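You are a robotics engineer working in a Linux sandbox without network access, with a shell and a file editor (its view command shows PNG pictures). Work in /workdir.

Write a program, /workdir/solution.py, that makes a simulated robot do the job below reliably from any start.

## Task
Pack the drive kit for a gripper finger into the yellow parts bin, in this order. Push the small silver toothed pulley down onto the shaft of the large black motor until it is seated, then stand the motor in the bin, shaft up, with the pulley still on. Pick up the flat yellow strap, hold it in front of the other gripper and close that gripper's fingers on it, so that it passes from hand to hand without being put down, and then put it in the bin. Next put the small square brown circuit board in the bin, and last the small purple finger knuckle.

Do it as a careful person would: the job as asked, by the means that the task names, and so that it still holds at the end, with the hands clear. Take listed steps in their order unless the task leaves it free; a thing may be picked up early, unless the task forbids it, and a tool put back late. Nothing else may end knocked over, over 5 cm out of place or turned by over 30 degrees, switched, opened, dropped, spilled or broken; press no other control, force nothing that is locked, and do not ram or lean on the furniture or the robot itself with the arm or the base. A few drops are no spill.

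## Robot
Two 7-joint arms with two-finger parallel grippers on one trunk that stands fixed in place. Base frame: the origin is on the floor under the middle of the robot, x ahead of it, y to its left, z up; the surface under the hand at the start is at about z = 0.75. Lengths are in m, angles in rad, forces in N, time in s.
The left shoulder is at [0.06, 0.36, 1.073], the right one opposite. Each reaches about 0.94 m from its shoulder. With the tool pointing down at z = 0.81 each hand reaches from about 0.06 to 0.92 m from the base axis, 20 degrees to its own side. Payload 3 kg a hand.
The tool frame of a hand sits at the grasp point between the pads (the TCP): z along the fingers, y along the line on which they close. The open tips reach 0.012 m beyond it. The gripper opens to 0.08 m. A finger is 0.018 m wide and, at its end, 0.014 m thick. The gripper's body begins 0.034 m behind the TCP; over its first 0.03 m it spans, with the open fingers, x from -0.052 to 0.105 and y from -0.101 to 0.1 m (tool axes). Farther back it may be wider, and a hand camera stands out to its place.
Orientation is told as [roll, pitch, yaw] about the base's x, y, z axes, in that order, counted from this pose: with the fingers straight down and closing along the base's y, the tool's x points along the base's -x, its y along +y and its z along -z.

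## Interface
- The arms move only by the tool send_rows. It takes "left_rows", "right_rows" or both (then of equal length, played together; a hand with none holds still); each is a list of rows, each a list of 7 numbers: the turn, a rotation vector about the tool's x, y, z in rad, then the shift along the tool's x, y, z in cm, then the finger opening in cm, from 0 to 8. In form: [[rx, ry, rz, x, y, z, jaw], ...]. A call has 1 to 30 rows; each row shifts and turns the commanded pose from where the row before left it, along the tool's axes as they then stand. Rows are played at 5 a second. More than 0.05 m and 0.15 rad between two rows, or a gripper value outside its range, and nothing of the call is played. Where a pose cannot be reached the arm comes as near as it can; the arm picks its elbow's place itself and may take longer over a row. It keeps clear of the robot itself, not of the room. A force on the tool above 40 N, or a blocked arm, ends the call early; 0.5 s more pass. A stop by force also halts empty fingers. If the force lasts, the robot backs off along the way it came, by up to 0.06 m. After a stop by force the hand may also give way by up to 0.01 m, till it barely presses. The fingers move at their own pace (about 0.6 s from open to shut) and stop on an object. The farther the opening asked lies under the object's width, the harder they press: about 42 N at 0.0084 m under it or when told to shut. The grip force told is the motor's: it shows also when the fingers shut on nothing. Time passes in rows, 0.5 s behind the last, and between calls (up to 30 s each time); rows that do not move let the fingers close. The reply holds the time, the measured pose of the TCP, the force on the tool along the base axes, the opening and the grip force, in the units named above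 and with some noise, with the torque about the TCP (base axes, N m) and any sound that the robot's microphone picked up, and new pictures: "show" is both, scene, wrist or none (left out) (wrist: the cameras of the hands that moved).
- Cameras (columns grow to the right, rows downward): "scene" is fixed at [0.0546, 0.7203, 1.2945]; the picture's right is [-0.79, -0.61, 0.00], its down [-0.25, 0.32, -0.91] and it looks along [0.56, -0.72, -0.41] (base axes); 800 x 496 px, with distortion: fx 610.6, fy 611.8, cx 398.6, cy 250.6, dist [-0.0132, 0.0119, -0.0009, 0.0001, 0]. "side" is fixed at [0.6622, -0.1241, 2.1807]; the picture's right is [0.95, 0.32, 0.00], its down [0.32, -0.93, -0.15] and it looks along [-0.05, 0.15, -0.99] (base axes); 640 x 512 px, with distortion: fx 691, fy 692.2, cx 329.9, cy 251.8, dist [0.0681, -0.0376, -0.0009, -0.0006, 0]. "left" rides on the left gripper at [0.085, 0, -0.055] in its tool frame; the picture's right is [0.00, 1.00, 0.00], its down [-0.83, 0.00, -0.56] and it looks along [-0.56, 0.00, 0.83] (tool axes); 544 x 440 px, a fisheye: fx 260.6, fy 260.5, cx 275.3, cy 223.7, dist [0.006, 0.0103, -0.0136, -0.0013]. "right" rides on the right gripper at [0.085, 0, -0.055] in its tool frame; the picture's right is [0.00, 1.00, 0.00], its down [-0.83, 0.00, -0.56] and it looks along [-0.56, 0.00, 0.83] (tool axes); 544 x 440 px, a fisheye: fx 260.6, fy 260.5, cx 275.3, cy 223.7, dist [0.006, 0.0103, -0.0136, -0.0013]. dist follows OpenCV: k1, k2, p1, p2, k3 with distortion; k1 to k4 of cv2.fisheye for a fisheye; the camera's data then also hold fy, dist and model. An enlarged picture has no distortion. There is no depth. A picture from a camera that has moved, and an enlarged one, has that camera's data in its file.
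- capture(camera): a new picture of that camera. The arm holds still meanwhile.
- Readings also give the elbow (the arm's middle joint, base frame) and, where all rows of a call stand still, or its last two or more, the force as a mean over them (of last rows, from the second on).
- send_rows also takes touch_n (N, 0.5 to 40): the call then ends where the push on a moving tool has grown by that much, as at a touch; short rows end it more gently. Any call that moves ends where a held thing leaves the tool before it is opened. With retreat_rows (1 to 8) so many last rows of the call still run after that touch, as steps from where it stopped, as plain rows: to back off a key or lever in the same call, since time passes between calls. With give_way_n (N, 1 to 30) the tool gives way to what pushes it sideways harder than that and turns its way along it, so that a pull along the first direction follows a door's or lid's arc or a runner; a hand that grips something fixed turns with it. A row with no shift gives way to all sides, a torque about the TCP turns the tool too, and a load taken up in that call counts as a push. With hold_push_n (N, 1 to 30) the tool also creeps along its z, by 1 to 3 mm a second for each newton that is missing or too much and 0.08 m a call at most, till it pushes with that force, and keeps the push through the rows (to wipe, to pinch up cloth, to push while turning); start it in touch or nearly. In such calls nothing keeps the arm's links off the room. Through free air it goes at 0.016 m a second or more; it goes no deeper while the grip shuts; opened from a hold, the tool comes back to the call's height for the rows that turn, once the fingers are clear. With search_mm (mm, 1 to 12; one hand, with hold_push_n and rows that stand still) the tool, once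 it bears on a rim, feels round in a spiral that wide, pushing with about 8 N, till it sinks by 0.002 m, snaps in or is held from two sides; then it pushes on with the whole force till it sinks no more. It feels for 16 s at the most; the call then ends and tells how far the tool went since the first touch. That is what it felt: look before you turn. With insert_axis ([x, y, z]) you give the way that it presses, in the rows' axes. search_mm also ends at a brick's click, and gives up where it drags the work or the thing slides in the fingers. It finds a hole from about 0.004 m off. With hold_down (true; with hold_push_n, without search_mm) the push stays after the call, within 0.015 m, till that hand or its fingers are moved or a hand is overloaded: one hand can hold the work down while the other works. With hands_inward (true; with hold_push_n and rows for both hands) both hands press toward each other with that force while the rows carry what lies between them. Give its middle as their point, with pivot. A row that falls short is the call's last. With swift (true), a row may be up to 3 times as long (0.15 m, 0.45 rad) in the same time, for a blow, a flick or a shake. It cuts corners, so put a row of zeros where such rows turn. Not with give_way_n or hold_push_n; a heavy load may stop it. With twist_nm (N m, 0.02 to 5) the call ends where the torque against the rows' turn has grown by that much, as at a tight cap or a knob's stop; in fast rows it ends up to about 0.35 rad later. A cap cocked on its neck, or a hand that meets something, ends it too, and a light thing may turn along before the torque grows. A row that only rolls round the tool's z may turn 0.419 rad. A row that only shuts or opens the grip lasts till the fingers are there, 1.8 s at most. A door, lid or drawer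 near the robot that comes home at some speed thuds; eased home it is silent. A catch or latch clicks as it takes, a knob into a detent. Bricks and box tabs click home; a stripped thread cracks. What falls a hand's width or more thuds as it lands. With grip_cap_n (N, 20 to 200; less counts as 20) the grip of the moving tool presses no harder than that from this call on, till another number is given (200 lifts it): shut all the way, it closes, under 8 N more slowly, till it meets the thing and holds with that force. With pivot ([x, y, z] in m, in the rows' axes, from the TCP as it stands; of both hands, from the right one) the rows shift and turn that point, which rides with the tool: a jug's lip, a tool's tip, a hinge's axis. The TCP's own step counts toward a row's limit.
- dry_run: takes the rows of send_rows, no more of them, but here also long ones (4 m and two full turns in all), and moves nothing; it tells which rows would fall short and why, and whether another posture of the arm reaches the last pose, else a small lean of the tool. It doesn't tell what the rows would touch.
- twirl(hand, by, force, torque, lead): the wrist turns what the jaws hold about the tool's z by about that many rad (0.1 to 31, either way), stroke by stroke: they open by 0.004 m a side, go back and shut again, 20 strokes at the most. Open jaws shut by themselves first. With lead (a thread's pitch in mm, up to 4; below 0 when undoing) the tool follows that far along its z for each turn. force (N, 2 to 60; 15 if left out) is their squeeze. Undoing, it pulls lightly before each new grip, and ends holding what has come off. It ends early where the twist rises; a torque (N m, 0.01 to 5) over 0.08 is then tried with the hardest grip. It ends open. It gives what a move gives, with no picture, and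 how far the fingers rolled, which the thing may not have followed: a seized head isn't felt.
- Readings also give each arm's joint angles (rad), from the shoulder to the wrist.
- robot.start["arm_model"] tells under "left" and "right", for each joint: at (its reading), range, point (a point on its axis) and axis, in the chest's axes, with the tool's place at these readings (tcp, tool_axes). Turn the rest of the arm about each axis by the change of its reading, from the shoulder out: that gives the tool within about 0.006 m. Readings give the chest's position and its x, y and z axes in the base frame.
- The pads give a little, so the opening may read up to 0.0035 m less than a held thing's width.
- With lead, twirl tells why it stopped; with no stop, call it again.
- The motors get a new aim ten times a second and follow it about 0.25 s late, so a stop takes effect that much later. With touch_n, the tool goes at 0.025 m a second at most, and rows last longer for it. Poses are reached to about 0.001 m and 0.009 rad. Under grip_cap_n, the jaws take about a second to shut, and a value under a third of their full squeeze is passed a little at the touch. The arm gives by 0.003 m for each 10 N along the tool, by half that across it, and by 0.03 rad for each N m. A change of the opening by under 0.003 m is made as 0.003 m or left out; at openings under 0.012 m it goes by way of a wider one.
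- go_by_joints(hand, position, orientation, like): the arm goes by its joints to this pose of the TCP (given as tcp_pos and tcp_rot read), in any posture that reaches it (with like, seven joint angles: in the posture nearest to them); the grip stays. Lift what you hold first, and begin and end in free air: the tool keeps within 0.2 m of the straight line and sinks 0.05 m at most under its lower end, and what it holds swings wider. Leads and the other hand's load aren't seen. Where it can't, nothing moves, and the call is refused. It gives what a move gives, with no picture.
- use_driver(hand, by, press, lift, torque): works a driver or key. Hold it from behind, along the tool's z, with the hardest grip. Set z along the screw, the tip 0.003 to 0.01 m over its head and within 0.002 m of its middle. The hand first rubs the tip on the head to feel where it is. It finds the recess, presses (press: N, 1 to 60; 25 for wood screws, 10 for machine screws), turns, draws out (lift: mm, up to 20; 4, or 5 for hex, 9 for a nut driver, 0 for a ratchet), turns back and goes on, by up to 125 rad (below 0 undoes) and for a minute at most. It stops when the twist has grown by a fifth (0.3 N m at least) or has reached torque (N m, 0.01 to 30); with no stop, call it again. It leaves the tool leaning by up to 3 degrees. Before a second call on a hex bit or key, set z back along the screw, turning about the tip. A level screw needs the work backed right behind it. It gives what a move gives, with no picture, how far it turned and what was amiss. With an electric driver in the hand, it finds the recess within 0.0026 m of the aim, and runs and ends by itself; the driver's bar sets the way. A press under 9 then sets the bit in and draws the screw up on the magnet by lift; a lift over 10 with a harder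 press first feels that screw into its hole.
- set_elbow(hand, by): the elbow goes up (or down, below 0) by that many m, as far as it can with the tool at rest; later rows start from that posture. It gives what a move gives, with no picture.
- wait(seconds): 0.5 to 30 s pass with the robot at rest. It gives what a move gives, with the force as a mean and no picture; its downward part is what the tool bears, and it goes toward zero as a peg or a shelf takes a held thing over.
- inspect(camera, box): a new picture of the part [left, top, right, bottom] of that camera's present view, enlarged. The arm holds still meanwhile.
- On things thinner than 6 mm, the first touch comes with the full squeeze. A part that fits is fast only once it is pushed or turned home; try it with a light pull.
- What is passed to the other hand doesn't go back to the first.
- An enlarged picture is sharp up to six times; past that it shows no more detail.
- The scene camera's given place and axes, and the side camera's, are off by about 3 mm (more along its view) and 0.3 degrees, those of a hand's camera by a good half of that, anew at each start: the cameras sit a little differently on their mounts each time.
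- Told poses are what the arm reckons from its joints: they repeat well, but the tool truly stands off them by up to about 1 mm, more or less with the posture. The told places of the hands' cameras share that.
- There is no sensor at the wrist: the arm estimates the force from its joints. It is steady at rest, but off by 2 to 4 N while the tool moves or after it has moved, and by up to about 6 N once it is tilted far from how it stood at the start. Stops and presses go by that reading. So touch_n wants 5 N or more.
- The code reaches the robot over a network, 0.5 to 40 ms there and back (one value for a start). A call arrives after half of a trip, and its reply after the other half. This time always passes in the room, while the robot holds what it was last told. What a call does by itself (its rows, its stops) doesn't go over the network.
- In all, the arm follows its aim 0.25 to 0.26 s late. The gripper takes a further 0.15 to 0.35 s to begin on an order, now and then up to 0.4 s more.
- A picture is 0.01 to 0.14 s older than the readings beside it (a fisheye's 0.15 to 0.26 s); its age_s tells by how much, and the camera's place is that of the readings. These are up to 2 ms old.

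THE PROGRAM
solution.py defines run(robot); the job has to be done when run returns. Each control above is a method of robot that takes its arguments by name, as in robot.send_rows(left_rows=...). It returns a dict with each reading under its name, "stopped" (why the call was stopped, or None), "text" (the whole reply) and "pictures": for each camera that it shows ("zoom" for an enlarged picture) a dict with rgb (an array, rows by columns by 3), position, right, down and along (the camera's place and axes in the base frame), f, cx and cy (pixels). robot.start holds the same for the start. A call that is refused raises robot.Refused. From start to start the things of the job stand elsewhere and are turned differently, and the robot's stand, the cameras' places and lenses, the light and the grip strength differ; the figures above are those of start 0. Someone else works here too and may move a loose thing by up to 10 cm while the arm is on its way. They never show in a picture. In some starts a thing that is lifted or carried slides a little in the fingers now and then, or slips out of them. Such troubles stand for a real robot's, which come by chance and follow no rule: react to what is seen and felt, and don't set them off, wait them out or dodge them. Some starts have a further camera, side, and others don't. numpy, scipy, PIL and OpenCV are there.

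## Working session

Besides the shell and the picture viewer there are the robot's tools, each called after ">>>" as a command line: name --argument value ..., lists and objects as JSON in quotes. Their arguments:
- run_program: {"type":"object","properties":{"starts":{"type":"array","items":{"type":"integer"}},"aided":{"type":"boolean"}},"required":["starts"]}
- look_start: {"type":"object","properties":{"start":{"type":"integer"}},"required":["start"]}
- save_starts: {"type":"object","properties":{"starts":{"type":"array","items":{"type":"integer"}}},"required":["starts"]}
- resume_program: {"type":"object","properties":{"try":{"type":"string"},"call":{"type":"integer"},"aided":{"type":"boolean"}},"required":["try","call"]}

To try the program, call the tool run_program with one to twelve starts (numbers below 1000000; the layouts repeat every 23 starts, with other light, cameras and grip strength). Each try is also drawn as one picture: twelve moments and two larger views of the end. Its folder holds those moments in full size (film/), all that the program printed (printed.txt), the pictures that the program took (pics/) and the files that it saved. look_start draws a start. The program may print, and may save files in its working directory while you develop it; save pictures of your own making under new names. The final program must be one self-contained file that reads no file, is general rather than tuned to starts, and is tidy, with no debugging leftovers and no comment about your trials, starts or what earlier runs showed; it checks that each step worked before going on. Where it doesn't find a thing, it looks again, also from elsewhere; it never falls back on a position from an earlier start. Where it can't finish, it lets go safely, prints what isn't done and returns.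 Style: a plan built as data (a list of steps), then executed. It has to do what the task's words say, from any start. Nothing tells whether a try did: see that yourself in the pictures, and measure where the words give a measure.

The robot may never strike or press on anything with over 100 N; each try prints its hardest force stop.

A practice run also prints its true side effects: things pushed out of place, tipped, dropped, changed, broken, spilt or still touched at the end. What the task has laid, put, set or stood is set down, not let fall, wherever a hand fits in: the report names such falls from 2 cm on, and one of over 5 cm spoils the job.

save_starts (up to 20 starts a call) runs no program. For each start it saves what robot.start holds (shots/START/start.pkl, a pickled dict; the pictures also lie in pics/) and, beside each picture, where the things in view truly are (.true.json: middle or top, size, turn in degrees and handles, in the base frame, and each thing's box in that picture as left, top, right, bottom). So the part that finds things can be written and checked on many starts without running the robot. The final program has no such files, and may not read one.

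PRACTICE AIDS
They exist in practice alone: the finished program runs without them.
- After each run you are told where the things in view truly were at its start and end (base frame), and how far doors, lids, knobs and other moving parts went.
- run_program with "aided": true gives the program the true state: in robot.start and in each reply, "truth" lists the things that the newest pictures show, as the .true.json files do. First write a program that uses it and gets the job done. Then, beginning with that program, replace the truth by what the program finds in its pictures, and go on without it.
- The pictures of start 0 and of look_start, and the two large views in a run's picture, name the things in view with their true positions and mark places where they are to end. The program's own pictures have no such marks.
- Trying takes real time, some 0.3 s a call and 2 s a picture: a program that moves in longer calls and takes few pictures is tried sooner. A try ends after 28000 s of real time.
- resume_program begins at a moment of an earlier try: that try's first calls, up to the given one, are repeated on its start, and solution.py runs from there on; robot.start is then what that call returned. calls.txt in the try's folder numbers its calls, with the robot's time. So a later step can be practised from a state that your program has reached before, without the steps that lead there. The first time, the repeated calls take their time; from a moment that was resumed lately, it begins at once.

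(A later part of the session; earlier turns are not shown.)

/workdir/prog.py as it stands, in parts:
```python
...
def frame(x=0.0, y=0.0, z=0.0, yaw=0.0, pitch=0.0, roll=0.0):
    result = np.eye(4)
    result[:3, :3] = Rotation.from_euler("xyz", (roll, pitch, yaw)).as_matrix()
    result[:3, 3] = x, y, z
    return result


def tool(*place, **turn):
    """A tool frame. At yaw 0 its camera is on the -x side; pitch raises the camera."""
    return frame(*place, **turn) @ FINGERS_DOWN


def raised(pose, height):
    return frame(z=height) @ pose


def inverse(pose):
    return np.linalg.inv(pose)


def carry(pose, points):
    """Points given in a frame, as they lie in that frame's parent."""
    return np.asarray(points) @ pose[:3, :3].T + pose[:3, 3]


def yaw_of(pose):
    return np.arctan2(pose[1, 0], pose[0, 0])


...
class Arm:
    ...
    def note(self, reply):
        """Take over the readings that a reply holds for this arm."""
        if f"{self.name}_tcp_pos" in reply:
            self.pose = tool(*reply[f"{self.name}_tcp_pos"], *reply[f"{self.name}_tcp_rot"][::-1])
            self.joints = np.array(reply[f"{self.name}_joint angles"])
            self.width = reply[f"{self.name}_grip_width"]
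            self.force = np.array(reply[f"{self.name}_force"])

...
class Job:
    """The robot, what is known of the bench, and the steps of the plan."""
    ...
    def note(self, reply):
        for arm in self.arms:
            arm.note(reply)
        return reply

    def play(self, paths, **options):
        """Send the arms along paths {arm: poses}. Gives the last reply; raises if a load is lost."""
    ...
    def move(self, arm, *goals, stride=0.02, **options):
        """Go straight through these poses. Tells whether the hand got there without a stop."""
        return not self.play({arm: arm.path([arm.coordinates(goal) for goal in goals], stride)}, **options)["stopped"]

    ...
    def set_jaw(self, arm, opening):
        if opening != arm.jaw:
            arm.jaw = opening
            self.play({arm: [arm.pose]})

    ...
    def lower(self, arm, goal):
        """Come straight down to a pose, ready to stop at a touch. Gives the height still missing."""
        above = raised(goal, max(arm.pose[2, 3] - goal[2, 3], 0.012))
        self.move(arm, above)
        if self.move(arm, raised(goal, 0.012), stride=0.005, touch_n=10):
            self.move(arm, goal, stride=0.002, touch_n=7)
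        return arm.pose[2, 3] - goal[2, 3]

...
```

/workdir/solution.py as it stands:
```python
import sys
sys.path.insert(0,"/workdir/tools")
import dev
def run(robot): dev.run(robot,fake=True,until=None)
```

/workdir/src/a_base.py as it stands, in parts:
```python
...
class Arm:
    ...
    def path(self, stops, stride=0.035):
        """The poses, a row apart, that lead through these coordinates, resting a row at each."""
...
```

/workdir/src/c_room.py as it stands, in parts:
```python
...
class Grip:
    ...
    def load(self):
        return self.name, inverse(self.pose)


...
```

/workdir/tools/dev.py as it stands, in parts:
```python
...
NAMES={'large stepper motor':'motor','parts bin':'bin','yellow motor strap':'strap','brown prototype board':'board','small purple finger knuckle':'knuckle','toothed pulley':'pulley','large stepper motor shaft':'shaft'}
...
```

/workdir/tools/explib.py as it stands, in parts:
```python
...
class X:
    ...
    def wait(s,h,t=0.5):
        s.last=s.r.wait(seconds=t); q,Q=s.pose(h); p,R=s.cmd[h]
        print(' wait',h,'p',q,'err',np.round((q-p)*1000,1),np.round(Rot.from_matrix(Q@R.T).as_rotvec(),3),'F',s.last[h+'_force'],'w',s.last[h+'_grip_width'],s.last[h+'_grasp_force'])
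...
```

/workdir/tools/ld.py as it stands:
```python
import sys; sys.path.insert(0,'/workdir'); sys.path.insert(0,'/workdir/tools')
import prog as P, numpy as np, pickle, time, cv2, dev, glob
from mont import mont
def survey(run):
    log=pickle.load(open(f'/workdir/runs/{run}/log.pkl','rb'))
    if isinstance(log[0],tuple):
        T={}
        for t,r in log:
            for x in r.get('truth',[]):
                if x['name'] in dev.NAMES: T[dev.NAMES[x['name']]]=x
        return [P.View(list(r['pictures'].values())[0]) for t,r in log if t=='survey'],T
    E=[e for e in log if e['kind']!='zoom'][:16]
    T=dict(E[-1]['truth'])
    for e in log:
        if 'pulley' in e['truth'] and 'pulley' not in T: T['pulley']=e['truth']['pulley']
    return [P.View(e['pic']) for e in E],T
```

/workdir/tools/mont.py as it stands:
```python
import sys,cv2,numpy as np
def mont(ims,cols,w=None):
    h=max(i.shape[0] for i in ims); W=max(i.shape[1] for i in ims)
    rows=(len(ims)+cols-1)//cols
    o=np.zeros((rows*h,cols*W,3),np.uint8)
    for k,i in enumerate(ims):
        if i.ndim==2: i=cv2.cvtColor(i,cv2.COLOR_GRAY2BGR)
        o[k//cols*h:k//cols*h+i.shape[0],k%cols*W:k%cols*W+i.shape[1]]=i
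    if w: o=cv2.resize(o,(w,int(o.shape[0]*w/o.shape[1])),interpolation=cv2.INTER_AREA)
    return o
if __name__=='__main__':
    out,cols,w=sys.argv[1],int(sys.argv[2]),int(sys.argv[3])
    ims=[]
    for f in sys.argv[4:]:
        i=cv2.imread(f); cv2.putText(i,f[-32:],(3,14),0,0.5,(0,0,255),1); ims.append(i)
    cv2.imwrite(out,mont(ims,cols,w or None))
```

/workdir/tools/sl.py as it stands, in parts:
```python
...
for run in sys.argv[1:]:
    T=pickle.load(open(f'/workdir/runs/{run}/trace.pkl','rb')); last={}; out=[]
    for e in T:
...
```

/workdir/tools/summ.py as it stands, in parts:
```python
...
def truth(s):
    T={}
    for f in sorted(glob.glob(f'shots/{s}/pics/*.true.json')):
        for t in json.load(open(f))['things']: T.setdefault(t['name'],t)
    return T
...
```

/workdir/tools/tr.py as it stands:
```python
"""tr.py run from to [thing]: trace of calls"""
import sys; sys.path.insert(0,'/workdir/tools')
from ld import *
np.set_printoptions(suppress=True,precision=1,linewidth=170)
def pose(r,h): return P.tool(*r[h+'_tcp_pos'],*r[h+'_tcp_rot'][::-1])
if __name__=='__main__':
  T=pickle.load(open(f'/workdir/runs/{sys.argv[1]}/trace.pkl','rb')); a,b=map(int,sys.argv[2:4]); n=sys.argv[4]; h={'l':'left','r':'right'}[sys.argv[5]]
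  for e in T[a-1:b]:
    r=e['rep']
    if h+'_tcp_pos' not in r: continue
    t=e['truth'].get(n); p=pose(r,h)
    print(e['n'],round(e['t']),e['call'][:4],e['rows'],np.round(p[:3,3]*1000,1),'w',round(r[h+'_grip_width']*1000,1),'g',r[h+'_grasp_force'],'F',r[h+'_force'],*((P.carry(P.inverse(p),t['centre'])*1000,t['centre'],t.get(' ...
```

```bash
cd /workdir; python tools/tr.py 013_start68 208 224 board l; python tools/tr.py 013_start52 214 229 board r;  python tools/tr.py 013_start49 149 165 strap l; python tools/tr.py 013_start68 81 84 motor l;  python tools/tr.py 013_start52 160 162 board r; python tools/tr.py 013_start46 51 53 pulley r
```

```text
208 345 send 2 [460.1  80.5 862.1] w 52.1 g 0.0 F [0.0, 0.2, -0.3] [ -6.4  -1.2 110.1] [0.454, 0.084, 0.752] 0  
209 350 send 19 [459.7  80.3 773.6] w 52.1 g 0.1 F [-0.1, -1.7, 1.0] [-6.6 -2.  21.6] [0.454, 0.084, 0.752] 0  
210 352 send 7 [460.   79.6 762.3] w 52.1 g 0.0 F [-0.9, -0.2, 0.2] [-7.  -2.5 10.3] [0.454, 0.084, 0.752] 0  
211 353 send 1 [460.   79.7 762.3] w 32.8 g 33.8 F [-0.9, -0.1, 0.2] [-7.4 -0.2 10.3] [0.453, 0.082, 0.752] 0  
212 355 send 6 [460.2  80.8 862.2] w 32.8 g 33.8 F [-0.7, -0.7, -1.9] [-7.3  0.9 10.2] [0.453, 0.082, 0.852] 0  
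213 356 wait 0 [460.2  80.8 862. ] w 32.8 g 34.3 F [-0.8, -0.6, -1.8] [-7.3  0.9 10. ] [0.453, 0.082, 0.852] 0  
216 360 send 11 [786.7  68.2 954.2] w 32.8 g 34.1 F [-2.6, -0.2, -0.1] [-7.4 -0.  12.1] [0.782, 0.066, 0.941] 17  
217 361 wait 0 [786.5  68.1 954.6] w 32.8 g 34.2 F [-2.7, -0.3, 0.0] [-7.2 -0.2 12.5] [0.782, 0.066, 0.941] 17  
219 362 wait 0 [786.5  68.1 954.5] w 32.8 g 33.6 F [-2.6, -0.2, 0.0] [-7.2 -0.2 12.4] [0.782, 0.066, 0.941] 17  
222 364 send 2 [786.1  70.2 954.5] w 32.8 g 33.7 F [-2.4, -2.1, -1.0] [-7.8 -0.  12.3] [0.781, 0.068, 0.941] 17  
223 370 send 30 [786.8  69.6 835.8] w 22.8 g 0.1 F [-0.4, -1.7, -0.8] [-23.9  -4.4  72.7] [0.779, 0.061, 0.76] 6 stopped in row 25 (left hand): the held thing left the tool; the comma 
224 372 send 7 [786.8  69.7 955.1] w 0.0 g 26.0 F [-1.4, -1.0, -0.5] [-49.1 -24.7 187.6] [0.779, 0.061, 0.76] 0  
214 348 send 6 [725.9 -90.2 861.8] w 39.0 g 28.2 F [1.0, -0.9, -0.3] [-6.5  0.4  9.8] [0.724, -0.084, 0.852] 0  
215 350 wait 0 [726.  -90.2 861.7] w 39.0 g 28.1 F [0.9, -1.1, -0.2] [-6.5  0.5 10.7] [0.724, -0.084, 0.851] 0  
218 354 send 14 [720.1  48.7 955.1] w 39.0 g 28.0 F [2.3, -0.9, 0.5] [-6.  -0.1  9.9] [0.717, 0.049, 0.944] 21  
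219 356 wait 0 [720.3  48.6 955.4] w 39.0 g 27.4 F [2.2, -0.9, 0.5] [-6.2 -0.1 10.1] [0.717, 0.049, 0.944] 21  
221 357 wait 0 [720.3  48.6 955.3] w 39.0 g 28.0 F [2.3, -0.9, 0.5] [-6.2 -0.1 10. ] [0.717, 0.049, 0.944] 21  
224 359 send 2 [719.6  48.9 955.4] w 39.0 g 28.1 F [2.8, -1.0, 0.3] [-6.3  0.3 10.2] [0.716, 0.049, 0.944] 21  
225 366 send 30 [720.8  49.  808.1] w 39.0 g 28.5 F [0.3, -1.1, 2.0] [-6.9 -0.1  9.6] [0.717, 0.05, 0.797] 20  
226 366 send 2 [720.8  49.2 803.3] w 39.0 g 28.2 F [-0.1, -1.2, 1.8] [-6.8  0.   9.8] [0.717, 0.05, 0.792] 20  
227 369 send 8 [720.4  48.5 790.2] w 39.0 g 27.9 F [0.6, -1.2, 1.5] [-7.   0.1 13.9] [0.717, 0.048, 0.775] 24  
228 370 send 1 [720.4  48.6 790.2] w 51.0 g 0.0 F [0.4, -1.4, 1.0] [-12.8  -3.6  29.5] [0.717, 0.049, 0.758] 0  
229 372 send 10 [719.1  48.5 954.5] w 51.0 g 0.1 F [2.3, -1.0, -0.3] [-62.9 -31.4 183.5] [0.717, 0.049, 0.758] 0  
149 242 send 1 [ 445.1    4.8 1020.8] w 17.2 g 31.2 F [-0.7, -2.0, -4.6] [-36.9  -0.6   6.7] [0.482, -0.002, 1.021] 90  
150 243 send 1 [ 445.1    4.6 1021.5] w 17.2 g 30.8 F [-1.8, -2.2, -3.7] [-36.9   0.2   6.5] [0.482, -0.002, 1.021] 90  
151 245 send 6 [ 445.1    4.5 1021.3] w 17.2 g 31.6 F [-0.8, -1.6, -3.5] [-36.9   0.    6.4] [0.482, -0.002, 1.021] 90  
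152 248 send 15 [ 445.1    4.6 1021.3] w 17.2 g 30.7 F [-0.9, -0.3, -2.7] [-36.9   0.    6.5] [0.482, -0.002, 1.021] 90  
153 252 send 15 [ 339.   460.  1119.4] w 17.2 g 30.9 F [1.0, 0.9, -0.5] [-37.   -0.    6.4] [0.376, 0.46, 1.113] 179  
154 260 send 30 [753.2 103.8 958.7] w 17.2 g 31.2 F [-0.5, 0.7, -2.9] [-37.4  -0.4   9.7] [0.72, 0.104, 0.939] 157  
155 261 send 2 [766.7  92.1 954. ] w 17.2 g 30.8 F [0.3, 2.5, -1.0] [-36.9  -0.6  10.1] [0.735, 0.096, 0.933] 156  
156 262 wait 0 [766.7  92.2 954. ] w 17.2 g 31.0 F [0.4, 2.5, -1.1] [-36.8  -0.5  10.1] [0.735, 0.096, 0.933] 156  
158 263 wait 0 [766.7  92.2 954. ] w 17.2 g 31.2 F [0.3, 2.5, -1.0] [-36.8  -0.5  10.1] [0.735, 0.096, 0.933] 156  
161 265 send 2 [768.1  91.7 953.9] w 17.2 g 31.1 F [1.5, 2.7, -2.0] [-37.3  -0.6   9.8] [0.736, 0.096, 0.933] 156  
162 272 send 30 [768.9  91.5 806.6] w 17.2 g 30.9 F [0.9, 0.5, -1.5] [-36.9  -0.3   9.7] [0.737, 0.095, 0.786] 156  
163 272 send 2 [768.7  91.5 801.2] w 17.2 g 31.2 F [0.3, -0.8, -2.4] [-36.6  -0.2   9.4] [0.737, 0.095, 0.781] 156  
164 274 send 7 [769.   91.9 792.5] w 17.2 g 30.7 F [1.8, -0.3, 1.8] [-37.4   0.7   8.8] [0.736, 0.095, 0.773] 158  
165 276 send 1 [767.7  92.7 790.4] w 29.3 g 0.1 F [0.4, 0.6, -0.3] [-39.5  -0.5  23.8] [0.737, 0.094, 0.756] 180  
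81 135 send 8 [599.5  52.9 796.7] w 75.0 g 0.0 F [0.3, 0.4, 0.0] [-17.    0.3  21.7] [0.616, 0.057, 0.775] 0  
82 136 send 1 [599.3  53.1 796.8] w 56.9 g 34.4 F [1.0, 0.9, 0.4] [-17.1  -0.   21.8] [0.616, 0.057, 0.775] 0  
83 138 send 6 [599.5  52.8 883.8] w 0.0 g 26.6 F [-2.2, -0.7, -0.6] [ -5.6   5.  108.8] [0.604, 0.059, 0.775] 0 stopped in row 5 (left hand): the held thing left the tool; the comman 
84 141 send 13 [ 600.1   53.1 1280.3] w 0.0 g 26.7 F [-0.7, -0.6, -1.5] [ -4.1   4.9 505.3] [0.604, 0.059, 0.775] 0  
160 259 send 1 [731.1 -89.  762.5] w 39.0 g 28.0 F [0.0, -1.1, 2.5] [-6.4 -0.3 10.5] [0.729, -0.083, 0.752] 0  
161 261 send 6 [730.4 -88.5 862.6] w 28.8 g 0.1 F [-0.1, 0.6, 0.6] [ -6.    2.8 109.6] [0.726, -0.084, 0.753] 1 stopped in row 6 (right hand): the held thing left the tool; the comma 
162 265 send 13 [717.1  45.5 954.8] w 0.0 g 22.1 F [0.9, -1.3, -0.5] [ 19.   57.8 233. ] [0.726, -0.084, 0.752] 0  
51 78 send 1 [678.8 -48.2 767.5] w 16.6 g 28.5 F [-2.0, 1.2, 1.5] [1.5 0.4 9.5] [0.68, -0.049, 0.758] 0  
52 79 send 6 [677.8 -48.2 867.3] w 0.0 g 20.4 F [-1.2, 0.5, 0.9] [  4.    1.  109.3] [0.681, -0.05, 0.758] 0 stopped in row 6 (right hand): the held thing left the tool; the comma 
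53 82 send 13 [ 677.2  -48.2 1256.7] w 0.0 g 20.8 F [-1.1, 0.4, 1.0]  
```

```bash
cd /workdir; cat > tools/mv.py <<'E'
"""moves of things that are not held"""
import sys; sys.path.insert(0,'/workdir/tools')
from tr import *
for run in sys.argv[1:]:
    T=pickle.load(open(f'/workdir/runs/{run}/trace.pkl','rb')); last={}; out=[]; touched=set()
    for e in T:
        touched|={l[0] for l in e['loads'].values() if l}
        for n,t in e['truth'].items():
            if n in last and n not in touched and n!='shaft' and np.linalg.norm(np.subtract(t['centre'],last[n][0]))>.004: out.append(f"{n} #{last[n][2]}-{e['n']} t{e['t']:.0f} {last[n][0]} {last[n][1]} -> {t['centre']} {t.get('yaw')};")
            last[n]=t['centre'],t.get('yaw'),e['n']
    print(run,*out)
E
python tools/mv.py 013_start{46,49,52,54,55,61,63,68}; python - <<'E'
import sys; sys.path.insert(0,'/workdir/tools')
from summ import truth
import dev,pickle,numpy as np
for s in (46,49,52,54,55,61,63,68):
    T={dev.NAMES[k]:v for k,v in truth(s%23).items() if k in dev.NAMES}
    tr=pickle.load(open(f'/workdir/runs/013_start{s}/trace.pkl','rb')); F={}
    for e in tr:
        for n,t in e['truth'].items(): F.setdefault(n,t)
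    print(s,[(n,T[n]['centre'],F[n]['centre']) for n in T if np.linalg.norm(np.subtract(T[n]['centre'],F[n]['centre']))>.003])
E
```

```text
013_start46
013_start49 motor #66-67 t102 [0.702, -0.307, 0.775] 105.0 -> [0.7, -0.303, 0.775] 107.0;
013_start52
013_start54
013_start55
013_start61
013_start63
013_start68 motor #65-66 t106 [0.613, 0.051, 0.775] 9.0 -> [0.616, 0.057, 0.775] 13.0;
46 []
49 []
52 []
54 []
55 []
61 []
63 []
68 []
```

```bash
cd /workdir; cat > tools/g1.py <<'E'
import sys; sys.path.insert(0,'/workdir'); sys.path.insert(0,'/workdir/tools')
import prog as P, numpy as np, pickle
np.set_printoptions(suppress=True,precision=1)
def run(robot):
    st=pickle.load(open('/workdir/shots/22/start.pkl','rb'))
    class R: start=st
    j=P.Job(R); j.robot=robot; j.note(robot.start); a=j.arms[0]; a.jaw=0.0
    home=P.raised(a.pose,-.10); last=None; out=[]
    def truth():
        r=robot.wait(seconds=.5); j.note(r); t=[t for t in r['truth'] if 'board' in t['name']][0]; return r['time_s'],t,P.carry(P.inverse(a.pose),t['centre'])*1000
    robot.capture(camera='left')
    for k in range(40):
        j.move(a,P.frame(.0,.08*(k%2),.03)@home@P.frame(pitch=.4*(k//10%2)))
        s,t,c=truth()
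        if a.width<.01:
            out.append(f'{s:.0f} LOST'); j.set_jaw(a,.06); y=np.radians(t['yaw']); y0=P.yaw_of(home@P.FINGERS_DOWN); y=y0+(y-y0+np.pi/4)%(np.pi/2)-np.pi/4
            g=P.tool(*t['centre'][:2],.7615,yaw=y); j.move(a,P.raised(g,.04)); j.lower(a,g); j.set_jaw(a,0.); last=None; continue
        if last is None or np.linalg.norm(c-last)>1.3: out.append(f'{s:.0f} k{k} {c} {t.get("tilt")}'); last=c
    print(*out,sep='; ')
E
printf 'import sys\nsys.path.insert(0,"/workdir/tools")\nfrom g1 import run\n' > solution.py
```

```text
(no output)
```

>>> resume_program --try "013_start68" --call 212 --aided true

```text
start 68: the program ran to its end; ended at 514 s after 117 calls; force stops 0; side effects: perfboard is still touched; picture: runs/014_start68/film.png
truly, at the start (base frame, m): large stepper motor shaft middle [0.609, 0.05, 0.809], turned to 0.0 degrees (shut 0.0, open 360.0); large stepper motor middle [0.613, 0.051, 0.775], turned 9.0 degrees; spares bin top [0.745, 0.125, 0.754], turned 2.0 degrees; yellow motor strap middle [0.561, -0.23, 0.752], turned -100.0 degrees; parts bin middle [0.745, 0.125, 0.812], turned 2.0 degrees; brown prototype board middle [0.454, 0.084, 0.752], turned 74.0 degrees; small purple finger knuckle middle [0.398, 0.303, 0.756], turned -90.0 degrees; boom forearm middle [0.667, -0.358, 1.056], turned to 0.0 degrees (shut 0.0, open 25.0); boom signal wire middle [0.685, -0.283, 0.98]; boom servo wire middle [0.697, -0.288, 0.966]; camera head middle [0.793, -0.213, 1.034], turned to 0.0 degrees (shut 0.0, open 40.0); boom video cable middle [0.731, -0.294, 0.98]; camera head lead middle [0.776, -0.262, 1.01]; boom upper link middle [0.662, -0.389, 0.987], turned to -0.0 degrees (shut 0.0,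 open 20.0); lens focus ring middle [0.822, -0.177, 1.041], turned to 0.0 degrees (shut 0.0, open 120.0); boom turntable middle [0.707, -0.299, 0.852], turned to -0.0 degrees (shut 0.0, open 20.0)
truly, at the end (base frame, m): large stepper motor middle [0.731, 0.113, 0.779], turned 2.0 degrees; spares bin top [0.745, 0.125, 0.754], turned 2.0 degrees; yellow motor strap middle [0.764, 0.064, 0.756], turned 2.0 degrees; parts bin middle [0.745, 0.125, 0.812], turned 2.0 degrees; brown prototype board middle [0.464, 0.159, 0.783], turned 74.0 degrees; small purple finger knuckle middle [0.398, 0.303, 0.756], turned -90.0 degrees; black cable clip middle [0.484, 0.017, 0.755], turned 63.0 degrees; toothed pulley middle [0.726, 0.113, 0.815], turned -61.0 degrees; bottle cap middle [0.46, -0.65, 0.966], turned 90.0 degrees; boom forearm middle [0.667, -0.358, 1.056], turned to 0.0 degrees (shut 0.0, open 25.0); boom upper link middle [0.662, -0.389, 0.987], turned to -0.0 degrees (shut 0.0, open 20.0); water bottle middle [0.46, -0.65, 0.854], turned 90.0 degrees; boom signal wire middle [0.685, -0.283, 0.98]; boom servo wire middle [0.697, -0.288, 0.966]; boom video cable middle [0.731, -0.294, 0.98]
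truly, parts that move: large stepper motor shaft turns from 0 (shut) to 360 (open) degrees: 0 at the start, 0 to 0 on the way, 0 at the end; boom forearm turns from 0 (shut) to 25 (open) degrees: 0 at the start, 0 to 0 on the way, 0 at the end; camera head turns from 0 (shut) to 40 (open) degrees: 0 at the start, 0 to 0 on the way, 0 at the end; boom upper link turns from 0 (shut) to 20 (open) degrees: -0 at the start, -0 to -0 on the way, -0 at the end; lens focus ring turns from 0 (shut) to 120 (open) degrees: 0 at the start, 0 to 0 on the way, 0 at the end; boom turntable turns from 0 (shut) to 20 (open) degrees: -0 at the start, -0 to -0 on the way, -0 at the end; press lever turns from 0 (shut) to 125 (open) degrees: -0 at the start, -0 to -0 on the way, -0 at the end; parts scale tare button slides from 0 (shut) to 2 (open) mm: -0 at the start, -0 to -0 on the way, -0 at the end
358 k0 [-7.  -0.4 10.7] 0; 365 LOST; 376 k4 [ 0.3  0.2 10.3] 0; 382 k6 [-0.   0.5 12.7] 0; 384 LOST; 396 k8 [-1.   0.3 10.8] 0; 422 LOST; 436 k19 [-0.4 -0.4 10. ] 23; 441 LOST; 451 k22 [ 0.6 -0.3 10.2] 0; 457 LOST; 468 k25 [ 0.3  0.6 10.2] 0; 482 k30 [ 0.8 -0.4 11.2] 23; 487 k32 [ 0.4  0.7 10.7] 23; 494 LOST; 507 k36 [0.4 0.7 9.8] 23; 512 k38 [-0.3 -0.4 10.7] 23
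```

```bash
cd /workdir; sed -i 's/P.frame(.0,.08\*(k%2),.03)@home/P.frame(.06,.08*(k%2),.13)@home/; s/range(40)/range(70)/; s/^    print(\*out/    j.lower(a,home); j.set_jaw(a,.06); j.rise(a,.1); print(*out/' tools/g1.py; sed -i "s/j.lower(a,g); j.set_jaw(a,0.); last=None/j.lower(a,g); j.set_jaw(a,0.); j.rise(a,.12); last=None/" tools/g1.py
```

```text
(no output)
```

>>> resume_program --try "013_start68" --call 212 --aided true

```text
start 68: the program crashed; ended at 584 s after 169 calls; force stops 2, the hardest at 40 N; side effects: perfboard was dropped, not set down; brown prototype board was let fall 9 cm into its place; picture: runs/015_start68/film.png
truly, at the start (base frame, m): large stepper motor shaft middle [0.609, 0.05, 0.809], turned to 0.0 degrees (shut 0.0, open 360.0); large stepper motor middle [0.613, 0.051, 0.775], turned 9.0 degrees; spares bin top [0.745, 0.125, 0.754], turned 2.0 degrees; yellow motor strap middle [0.561, -0.23, 0.752], turned -100.0 degrees; parts bin middle [0.745, 0.125, 0.812], turned 2.0 degrees; brown prototype board middle [0.454, 0.084, 0.752], turned 74.0 degrees; small purple finger knuckle middle [0.398, 0.303, 0.756], turned -90.0 degrees; boom forearm middle [0.667, -0.358, 1.056], turned to 0.0 degrees (shut 0.0, open 25.0); boom signal wire middle [0.685, -0.283, 0.98]; boom servo wire middle [0.697, -0.288, 0.966]; camera head middle [0.793, -0.213, 1.034], turned to 0.0 degrees (shut 0.0, open 40.0); boom video cable middle [0.731, -0.294, 0.98]; camera head lead middle [0.776, -0.262, 1.01]; boom upper link middle [0.662, -0.389, 0.987], turned to -0.0 degrees (shut 0.0, open 20.0); lens focus ring middle [0.822, -0.177, 1.041], turned to 0.0 degrees (shut 0.0, open 120.0); boom turntable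 middle [0.707, -0.299, 0.852], turned to -0.0 degrees (shut 0.0, open 20.0)
truly, at the end (base frame, m): 
truly, parts that move: large stepper motor shaft turns from 0 (shut) to 360 (open) degrees: 0 at the start, 0 to 0 on the way, 0 at the end; boom forearm turns from 0 (shut) to 25 (open) degrees: 0 at the start, 0 to 0 on the way, 0 at the end; camera head turns from 0 (shut) to 40 (open) degrees: 0 at the start, 0 to 0 on the way, 0 at the end; boom upper link turns from 0 (shut) to 20 (open) degrees: -0 at the start, -0 to -0 on the way, -0 at the end; lens focus ring turns from 0 (shut) to 120 (open) degrees: 0 at the start, 0 to 0 on the way, 0 at the end; boom turntable turns from 0 (shut) to 20 (open) degrees: -0 at the start, -0 to -0 on the way, -0 at the end
Traceback (most recent call last):
  File "/workdir/tools/g1.py", line 14, in run
    s,t,c=truth()
          ~~~~~^^
  File "/workdir/tools/g1.py", line 10, in truth
    r=robot.wait(seconds=.5); j.note(r); t=[t for t in r['truth'] if 'board' in t['name']][0]; return r['time_s'],t,P.carry(P.inverse(a.pose),t['centre'])*1000
                                           ~~~~~~~~~~~~~~~~~~~~~~~~~~~~~~~~~~~~~~~~~~~~~~~^^^
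IndexError: list index out of range
```

```bash
cd /workdir; tail -n +205 runs/015_start68/calls.txt | cut -c1-110 | awk 'NR>8' | grep -n -i "left the tool\|stopped\|capture\|touch" | head -40; sed -n 213,218p runs/015_start68/calls.txt | cut -c1-250; ls runs/015_start68
```

```text
1:213 355.0 s capture
213 355.0 s capture
214 356.6 s send_rows
215 357.6 s wait
216 359.3 s send_rows
217 360.4 s wait
218 362.1 s send_rows
calls.txt
film
film.png
pics
printed.txt
solution.py
```

```bash
cd /workdir; tail -n +213 runs/015_start68/calls.txt | awk '{printf "%s%s ", int($2), substr($4,1,1)}'; python -c "
import cv2; i=cv2.imread('runs/015_start68/film.png'); cv2.imwrite('v/a.png',i[:600])"
```

```text
355c 356s 357w 359s 360w 362s 363w 364s 365w 367s 368w 370s 371w 372s 373w 375s 376w 377s 378w 380s 381w 383s 384w 385s 386w 388s 389w 391s 392w 393s 394w 396s 397w 398s 399w 401s 402w 403s 404w 406s 407w 409s 410w 411s 412w 414s 415w 416s 417w 419s 420w 422s 423w 424s 426s 427s 429s 430s 432s 434s 436s 437w 439s 440w 441s 442w 444s 445w 447s 448w 449s 450w 452s 453w 455s 456w 458s 459w 460s 462w 463s 464w 465s 466w 467s 469s 470s 472s 474s 476s 478s 480s 481w 482s 483w 485s 486w 488s 489w 490s 491w 493s 494w 495s 496w 498s 499w 501s 502w 503s 504w 506s 507w 509s 510w 511s 512w 514s 515w 517s 518w 519s 520w 522s 523w 524s 525w 527s 528w 530s 531w 532s 533w 535s 536w 538s 539w 540s 541w 543s 544w 546s 547w 548s 549w 551s 552w 554s 555w 556s 557w 558s 560s 561s 563s 565s 566s 568s 569s 570w 572s 574s 575s 576s 578s 579s 581s 582s 584w 
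```

View /workdir/v/a.png

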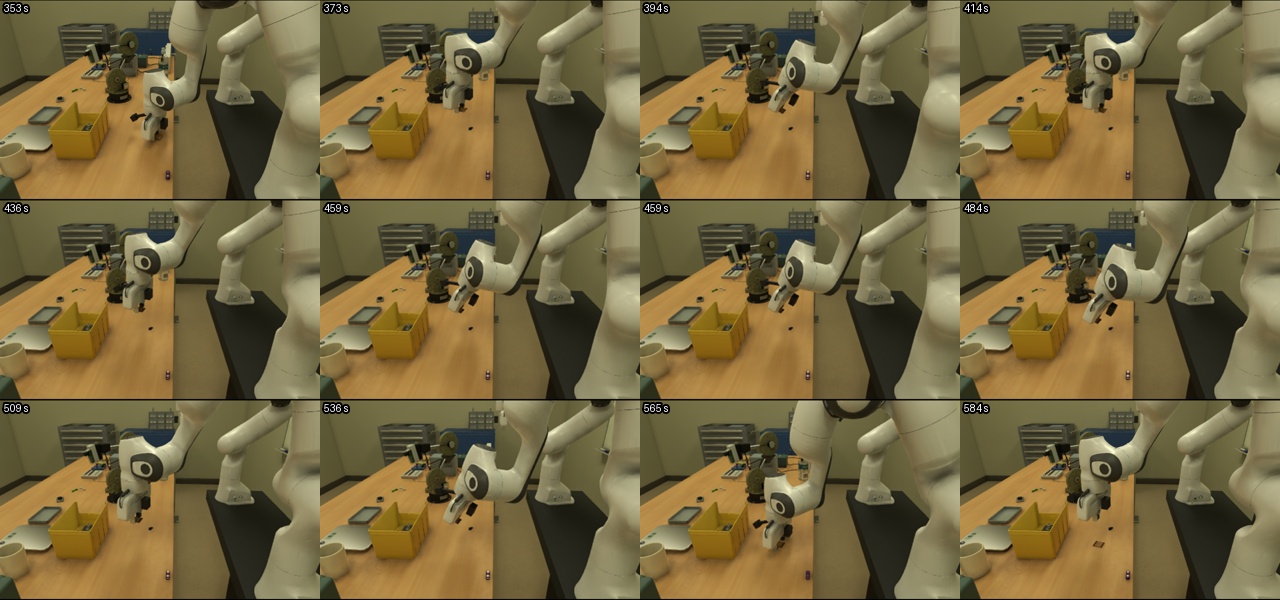

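```bash
cd /workdir; cat > tools/g2.py <<'E'
import sys; sys.path.insert(0,'/workdir'); sys.path.insert(0,'/workdir/tools')
import prog as P, numpy as np, pickle, cv2
from mont import mont
np.set_printoptions(suppress=True,precision=1)
def run(robot):
    st=pickle.load(open('/workdir/shots/22/start.pkl','rb'))
    class R: start=st
    j=P.Job(R); j.robot=robot; j.note(robot.start); a=j.arms[0]; a.jaw=0.0; ims=[]
    robot.capture(camera='left'); y0=P.yaw_of(a.pose@P.FINGERS_DOWN)
    def truth():
        r=robot.wait(seconds=.5); j.note(r); t=[t for t in r['truth'] if 'board' in t['name']][0]; return t,P.carry(P.inverse(a.pose),t['centre'])*1000
    for deg,shift,press in((35,.007,0),(25,.007,0.001),(-27,-.007,0),(-27,0,.001),(40,0,.001),(25,0,.001)):
        j.set_jaw(a,.052); t,_=truth(); y=np.radians(t['yaw']); y=y0+(y-y0+np.pi/4)%(np.pi/2)-np.pi/4
        g=P.frame(*t['centre'][:2],.75,yaw=y)@P.tool(-shift,0,.012); j.move(a,P.raised(g,.015)); j.lower(a,g); j.set_jaw(a,0.); t,c0=truth()
        corner=P.frame(-np.sign(deg)*.009,0,.012); g=a.pose
        path=[P.raised(g@corner@P.frame(pitch=np.radians(deg)*s)@P.inverse(corner),-press*s) for s in np.linspace(0,1,9)[1:]]
        r=j.play({a:path}); t,c1=truth(); F=a.force; tl=t.get('tilt')
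        j.move(a,P.raised(g,.03)); t,c=truth()
        print(deg,shift,press,c0,'pressed',c1,tl,F,r['stopped'],'up',c,'tilt',t.get('tilt'),a.width)
        ims.append(robot.inspect(camera='left',box=[185,230,365,410])['pictures']['zoom']['rgb'][...,::-1]); robot.capture(camera='left')
        j.move(a,P.raised(g,.012))
    cv2.imwrite('/workdir/v/a.png',mont(ims,6,1700))
E
printf 'import sys\nsys.path.insert(0,"/workdir/tools")\nfrom g2 import run\n' > solution.py
```

```text
(no output)
```

>>> resume_program --try "013_start68" --call 210 --aided true

```text
start 68: the program ran to its end; ended at 453 s after 91 calls; force stops 0; side effects: perfboard is still touched; picture: runs/016_start68/film.png
truly, at the start (base frame, m): large stepper motor shaft middle [0.609, 0.05, 0.809], turned to 0.0 degrees (shut 0.0, open 360.0); large stepper motor middle [0.613, 0.051, 0.775], turned 9.0 degrees; spares bin top [0.745, 0.125, 0.754], turned 2.0 degrees; yellow motor strap middle [0.561, -0.23, 0.752], turned -100.0 degrees; parts bin middle [0.745, 0.125, 0.812], turned 2.0 degrees; brown prototype board middle [0.454, 0.084, 0.752], turned 74.0 degrees; small purple finger knuckle middle [0.398, 0.303, 0.756], turned -90.0 degrees; boom forearm middle [0.667, -0.358, 1.056], turned to 0.0 degrees (shut 0.0, open 25.0); boom signal wire middle [0.685, -0.283, 0.98]; boom servo wire middle [0.697, -0.288, 0.966]; camera head middle [0.793, -0.213, 1.034], turned to 0.0 degrees (shut 0.0, open 40.0); boom video cable middle [0.731, -0.294, 0.98]; camera head lead middle [0.776, -0.262, 1.01]; boom upper link middle [0.662, -0.389, 0.987], turned to -0.0 degrees (shut 0.0, open 20.0); lens focus ring middle [0.822, -0.177, 1.041], turned to 0.0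 degrees (shut 0.0, open 120.0); boom turntable middle [0.707, -0.299, 0.852], turned to -0.0 degrees (shut 0.0, open 20.0)
truly, at the end (base frame, m): large stepper motor middle [0.731, 0.113, 0.779], turned 2.0 degrees; spares bin top [0.745, 0.125, 0.754], turned 2.0 degrees; yellow motor strap middle [0.764, 0.064, 0.756], turned 2.0 degrees; parts bin middle [0.745, 0.125, 0.812], turned 2.0 degrees; brown prototype board middle [0.449, 0.082, 0.764], turned 59.0 degrees; small purple finger knuckle middle [0.398, 0.303, 0.756], turned -90.0 degrees; black cable clip middle [0.484, 0.017, 0.755], turned 63.0 degrees; bottle cap middle [0.46, -0.65, 0.966], turned 90.0 degrees; toothed pulley middle [0.726, 0.113, 0.815], turned -61.0 degrees; boom forearm middle [0.667, -0.358, 1.056], turned to 0.0 degrees (shut 0.0, open 25.0); boom upper link middle [0.662, -0.389, 0.987], turned to -0.0 degrees (shut 0.0, open 20.0); water bottle middle [0.46, -0.65, 0.854], turned 90.0 degrees; boom signal wire middle [0.685, -0.283, 0.98]; boom servo wire middle [0.697, -0.288, 0.966]; boom video cable middle [0.731, -0.294, 0.98]
truly, parts that move: large stepper motor shaft turns from 0 (shut) to 360 (open) degrees: 0 at the start, 0 to 0 on the way, 0 at the end; boom forearm turns from 0 (shut) to 25 (open) degrees: 0 at the start, 0 to 0 on the way, 0 at the end; camera head turns from 0 (shut) to 40 (open) degrees: 0 at the start, 0 to 0 on the way, 0 at the end; boom upper link turns from 0 (shut) to 20 (open) degrees: -0 at the start, -0 to -0 on the way, -0 at the end; lens focus ring turns from 0 (shut) to 120 (open) degrees: 0 at the start, 0 to 0 on the way, 0 at the end; boom turntable turns from 0 (shut) to 20 (open) degrees: -0 at the start, -0 to -0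 on the way, -0 at the end; press lever turns from 0 (shut) to 125 (open) degrees: -0 at the start, -0 to -0 on the way, -0 at the end; parts scale tare button slides from 0 (shut) to 2 (open) mm: -0 at the start, -0 to -0 on the way, -0 at the end
35 0.007 0 [-6.7 -0.3 10.2] pressed [-6.6 -0.2  8.3] 27 [-0.7 -0.6 10.9] None up [-6.7  0.2  8.4] tilt 7 0.0328
25 0.007 0.001 [-6.7  0.4 10.1] pressed [-6.7  0.4  8.9] 18 [ 1.6 -2.4 10.2] None up [-7.3 -0.1  8.6] tilt 7 0.0328
-27 -0.007 0 [ 7.4  0.2 10.1] pressed [6.6 0.1 9.4] 22 [-3.3  2.8 10.9] None up [6.8 0.4 8.4] tilt 4 0.0328
-27 0 0.001 [ 0.2 -0.2 10.6] pressed [ 0.  -0.1 10.8] 25 [-1.3  3.4 11.2] None up [ 0.2  0.3 10. ] tilt 1 0.0328
40 0 0.001 [ 0.5 -0.3 10.4] pressed [0.3 0.  9.3] 35 [-2.6 -3.1 15.9] None up [ 0.1 -0.  10.9] tilt 9 0.0328
25 0 0.001 [-0.1  0.6 10.3] pressed [-0.4  0.1  9.3] 20 [-1.   0.9  9.7] None up [ 0.4  0.7 10.1] tilt 6 0.0328
```

View /workdir/v/a.png

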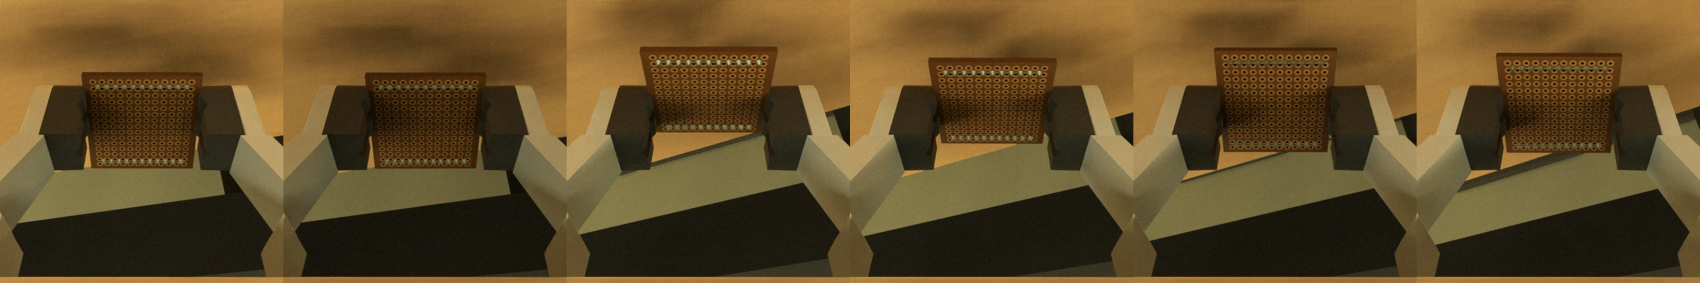

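```bash
cd /workdir; cat > tools/fl.py <<'E'
"""falls at release in the bin"""
import sys; sys.path.insert(0,'/workdir/tools')
from tr import *
for run in sys.argv[1:]:
    T=pickle.load(open(f'/workdir/runs/{run}/trace.pkl','rb')); out=[]
    for a,b,c in zip(T,T[1:],T[2:]):
        for h,l in a['loads'].items():
            if l and not b['loads'][h] and l[0] in a['truth'] and l[0] in c['truth'] and l[0] not in('motor','pulley') and h+'_tcp_pos' in a['rep']:
                t0,t1=a['truth'][l[0]],c['truth'][l[0]]
                if t0['centre'][2]<.83: out.append(f"{l[0]}: low {t0['foot_top_z'][0]*1000-754:.0f} rest {t1['foot_top_z'][0]*1000-754:.0f} centre drop {(t0['centre'][2]-t1['centre'][2])*1000:.0f} tcp {a['rep'][h+'_tcp_pos'][2]*1000-754:.0f} tilt {t0.get('tilt')};")
    print(run,*out)
E
python tools/fl.py 013_start{46,49,52,54,55,61,63}
```

```text
013_start46 strap: low 0 rest 0 centre drop 19 tcp 36 tilt 156; board: low -4 rest -4 centre drop 0 tcp 8 tilt 0; board: low 12 rest 0 centre drop 16 tcp 36 tilt 18; knuckle: low 16 rest 0 centre drop 19 tcp 37 tilt 19;
013_start49 strap: low 0 rest 0 centre drop 17 tcp 38 tilt 158; board: low 20 rest 0 centre drop 27 tcp 43 tilt 24; knuckle: low 17 rest 0 centre drop 19 tcp 38 tilt 16;
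013_start52 strap: low 5 rest 0 centre drop 28 tcp 53 tilt 151; board: low -4 rest -4 centre drop 0 tcp 201 tilt 0; board: low 10 rest 1 centre drop 17 tcp 36 tilt 24; knuckle: low 20 rest 0 centre drop 23 tcp 39 tilt 8;
013_start54 strap: low 40 rest 0 centre drop 60 tcp 82 tilt 154; board: low 21 rest 0 centre drop 24 tcp 36 tilt 7; knuckle: low 18 rest 0 centre drop 21 tcp 36 tilt 13;
013_start55 strap: low 2 rest 0 centre drop 18 tcp 36 tilt 159; board: low -4 rest -4 centre drop 0 tcp 8 tilt 0; board: low 15 rest 4 centre drop 18 tcp 35 tilt 16; knuckle: low 17 rest 8 centre drop 12 tcp 36 tilt 16;
013_start61 strap: low 2 rest 0 centre drop 18 tcp 36 tilt 160; board: low 14 rest 4 centre drop 17 tcp 34 tilt 16; knuckle: low 17 rest 8 centre drop 14 tcp 36 tilt 16;
013_start63 strap: low 0 rest 0 centre drop 17 tcp 37 tilt 158; board: low 15 rest 4 centre drop 18 tcp 35 tilt 16; knuckle: low 15 rest 8 centre drop 11 tcp 35 tilt 15;
```

```bash
cd /workdir; cat > tools/g2.py <<'E'
import sys; sys.path.insert(0,'/workdir'); sys.path.insert(0,'/workdir/tools')
import prog as P, numpy as np, pickle, cv2
from mont import mont
np.set_printoptions(suppress=True,precision=1)
def run(robot,name='board',hand=0,per=np.pi/2,TR=(((28,),.007,.005,200),((28,),.011,.005,20),((27,-27),0,.005,200),((27,-27),0,.005,20),((20,-20),0,.007,20),((-27,),-.011,.005,20),((20,),.011,.005,20))):
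    st=pickle.load(open('/workdir/shots/22/start.pkl','rb'))
    class R: start=st
    j=P.Job(R); j.robot=robot; j.note(robot.start); a=j.arms[hand]; a.jaw=0.0; ims=[]
    robot.capture(camera=a.name); y0=P.yaw_of(a.pose@P.FINGERS_DOWN)
    def truth():
        r=robot.wait(seconds=.5); j.note(r); t=[t for t in r['truth'] if name in t['name']][0]; return t,P.carry(P.inverse(a.pose),t['centre'])*1000
    for degs,shift,press,cap in TR:
        j.set_jaw(a,.052); t,_=truth(); y=np.radians(t['yaw']); y=y0+(y-y0+per/2)%per-per/2
        g=P.frame(*t['centre'][:2],.75,yaw=y)@P.tool(-shift,0,.012); j.move(a,P.raised(g,.015)); j.lower(a,g); a.jaw=0.; j.play({a:[a.pose]},grip_cap_n=cap); t,c0=truth(); g=a.pose; o=[]
        for deg in degs:
            corner=P.frame(-np.sign(deg)*.009,0,.012); e=g@corner@P.frame(pitch=np.radians(deg))@P.inverse(corner)
            j.move(a,P.raised(g,.003),P.raised(e,.003),P.raised(e,-press)); t,c1=truth(); o+=['|',c1,t.get('tilt'),a.force]
        j.move(a,P.raised(e,.005),P.raised(g,.03),grip_cap_n=200); t,c=truth()
        print(degs,shift,press,cap,*o,'up',c,'tilt',t.get('tilt'),a.width)
        j.move(a,P.raised(g,.003))
E

```

```text
(no output)
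```

>>> resume_program --try "013_start68" --call 210 --aided true

```text
start 68: the program ran to its end; ended at 485 s after 98 calls; force stops 3, the hardest at 65 N; side effects: perfboard is still touched; picture: runs/017_start68/film.png
truly, at the start (base frame, m): large stepper motor shaft middle [0.609, 0.05, 0.809], turned to 0.0 degrees (shut 0.0, open 360.0); large stepper motor middle [0.613, 0.051, 0.775], turned 9.0 degrees; spares bin top [0.745, 0.125, 0.754], turned 2.0 degrees; yellow motor strap middle [0.561, -0.23, 0.752], turned -100.0 degrees; parts bin middle [0.745, 0.125, 0.812], turned 2.0 degrees; brown prototype board middle [0.454, 0.084, 0.752], turned 74.0 degrees; small purple finger knuckle middle [0.398, 0.303, 0.756], turned -90.0 degrees; boom forearm middle [0.667, -0.358, 1.056], turned to 0.0 degrees (shut 0.0, open 25.0); boom signal wire middle [0.685, -0.283, 0.98]; boom servo wire middle [0.697, -0.288, 0.966]; camera head middle [0.793, -0.213, 1.034], turned to 0.0 degrees (shut 0.0, open 40.0); boom video cable middle [0.731, -0.294, 0.98]; camera head lead middle [0.776, -0.262, 1.01]; boom upper link middle [0.662, -0.389, 0.987], turned to -0.0 degrees (shut 0.0, open 20.0); lens focus ring middle [0.822, -0.177, 1.041], turned to 0.0 degrees (shut 0.0, open 120.0); boom turntable middle [0.707, -0.299, 0.852], turned to -0.0 degrees (shut 0.0, open 20.0)
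truly, at the end (base frame, m): large stepper motor middle [0.731, 0.113, 0.779], turned 2.0 degrees; yellow motor strap middle [0.764, 0.064, 0.756], turned 2.0 degrees; parts bin middle [0.745, 0.125, 0.812], turned 2.0 degrees; brown prototype board middle [0.454, 0.081, 0.758], turned 74.0 degrees; small purple finger knuckle middle [0.398, 0.303, 0.756], turned -90.0 degrees; black cable clip middle [0.484, 0.017, 0.755], turned 63.0 degrees; toothed pulley middle [0.726, 0.113, 0.815], turned -61.0 degrees; bottle cap middle [0.46, -0.65, 0.966], turned 90.0 degrees; boom forearm middle [0.667, -0.358, 1.056], turned to 0.0 degrees (shut 0.0, open 25.0); boom upper link middle [0.662, -0.389, 0.987], turned to -0.0 degrees (shut 0.0, open 20.0); water bottle middle [0.46, -0.65, 0.854], turned 90.0 degrees; boom signal wire middle [0.685, -0.283, 0.98]; boom servo wire middle [0.697, -0.288, 0.966]; boom video cable middle [0.731, -0.294, 0.98]
truly, parts that move: large stepper motor shaft turns from 0 (shut) to 360 (open) degrees: 0 at the start, 0 to 0 on the way, 0 at the end; boom forearm turns from 0 (shut) to 25 (open) degrees: 0 at the start, 0 to 0 on the way, 0 at the end; camera head turns from 0 (shut) to 40 (open) degrees: 0 at the start, 0 to 0 on the way, 0 at the end; boom upper link turns from 0 (shut) to 20 (open) degrees: -0 at the start, -0 to -0 on the way, -0 at the end; lens focus ring turns from 0 (shut) to 120 (open) degrees: 0 at the start, 0 to 0 on the way, 0 at the end; boom turntable turns from 0 (shut) to 20 (open) degrees: -0 at the start, -0 to -0 on the way, -0 at the end
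(28,) 0.007 0.005 200 | [-7.4 -0.1  8.3] 18 [-1.1  0.3 20. ] up [-7.1 -0.4  8.2] tilt 11 0.0329
(28,) 0.011 0.005 20 | [-11.2  -0.1   5.6] 8 [-1.6  0.4 11.9] up [-11.    0.7   5.8] tilt 20 0.0331
(27, -27) 0 0.005 200 | [0.7 0.3 9.7] 21 [ 0.3  1.9 13.5] | [-0.4  0.   8.1] 20 [-9.6  6.1 32.5] up [0.1 0.5 8.1] tilt 7 0.0331
(27, -27) 0 0.005 20 | [ 0.3 -0.2 10.3] 18 [ 1.4  0.  10.9] | [-0.2  0.4  7.9] 20 [-1.1  0.8  1.1] up [-0.3  0.3  8.5] tilt 7 0.0331
(20, -20) 0 0.007 20 | [0.9 0.2 9.5] 13 [ 2.4  2.9 14.8] | [0.5 0.2 7.6] 15 [-1.6  1.2  3.7] up [0.4 0.  8.2] tilt 4 0.0331
(-27,) -0.011 0.005 20 | [11.4  0.5  6.4] 7 [-1.   1.4  0. ] up [11.3  0.5  5.9] tilt 20 0.0331
(20,) 0.011 0.005 20 | [-11.4   0.2   7.5] 7 [ 1.5 -3.6 11.6] up [-10.9   0.5   7.3] tilt 13 0.0329
```

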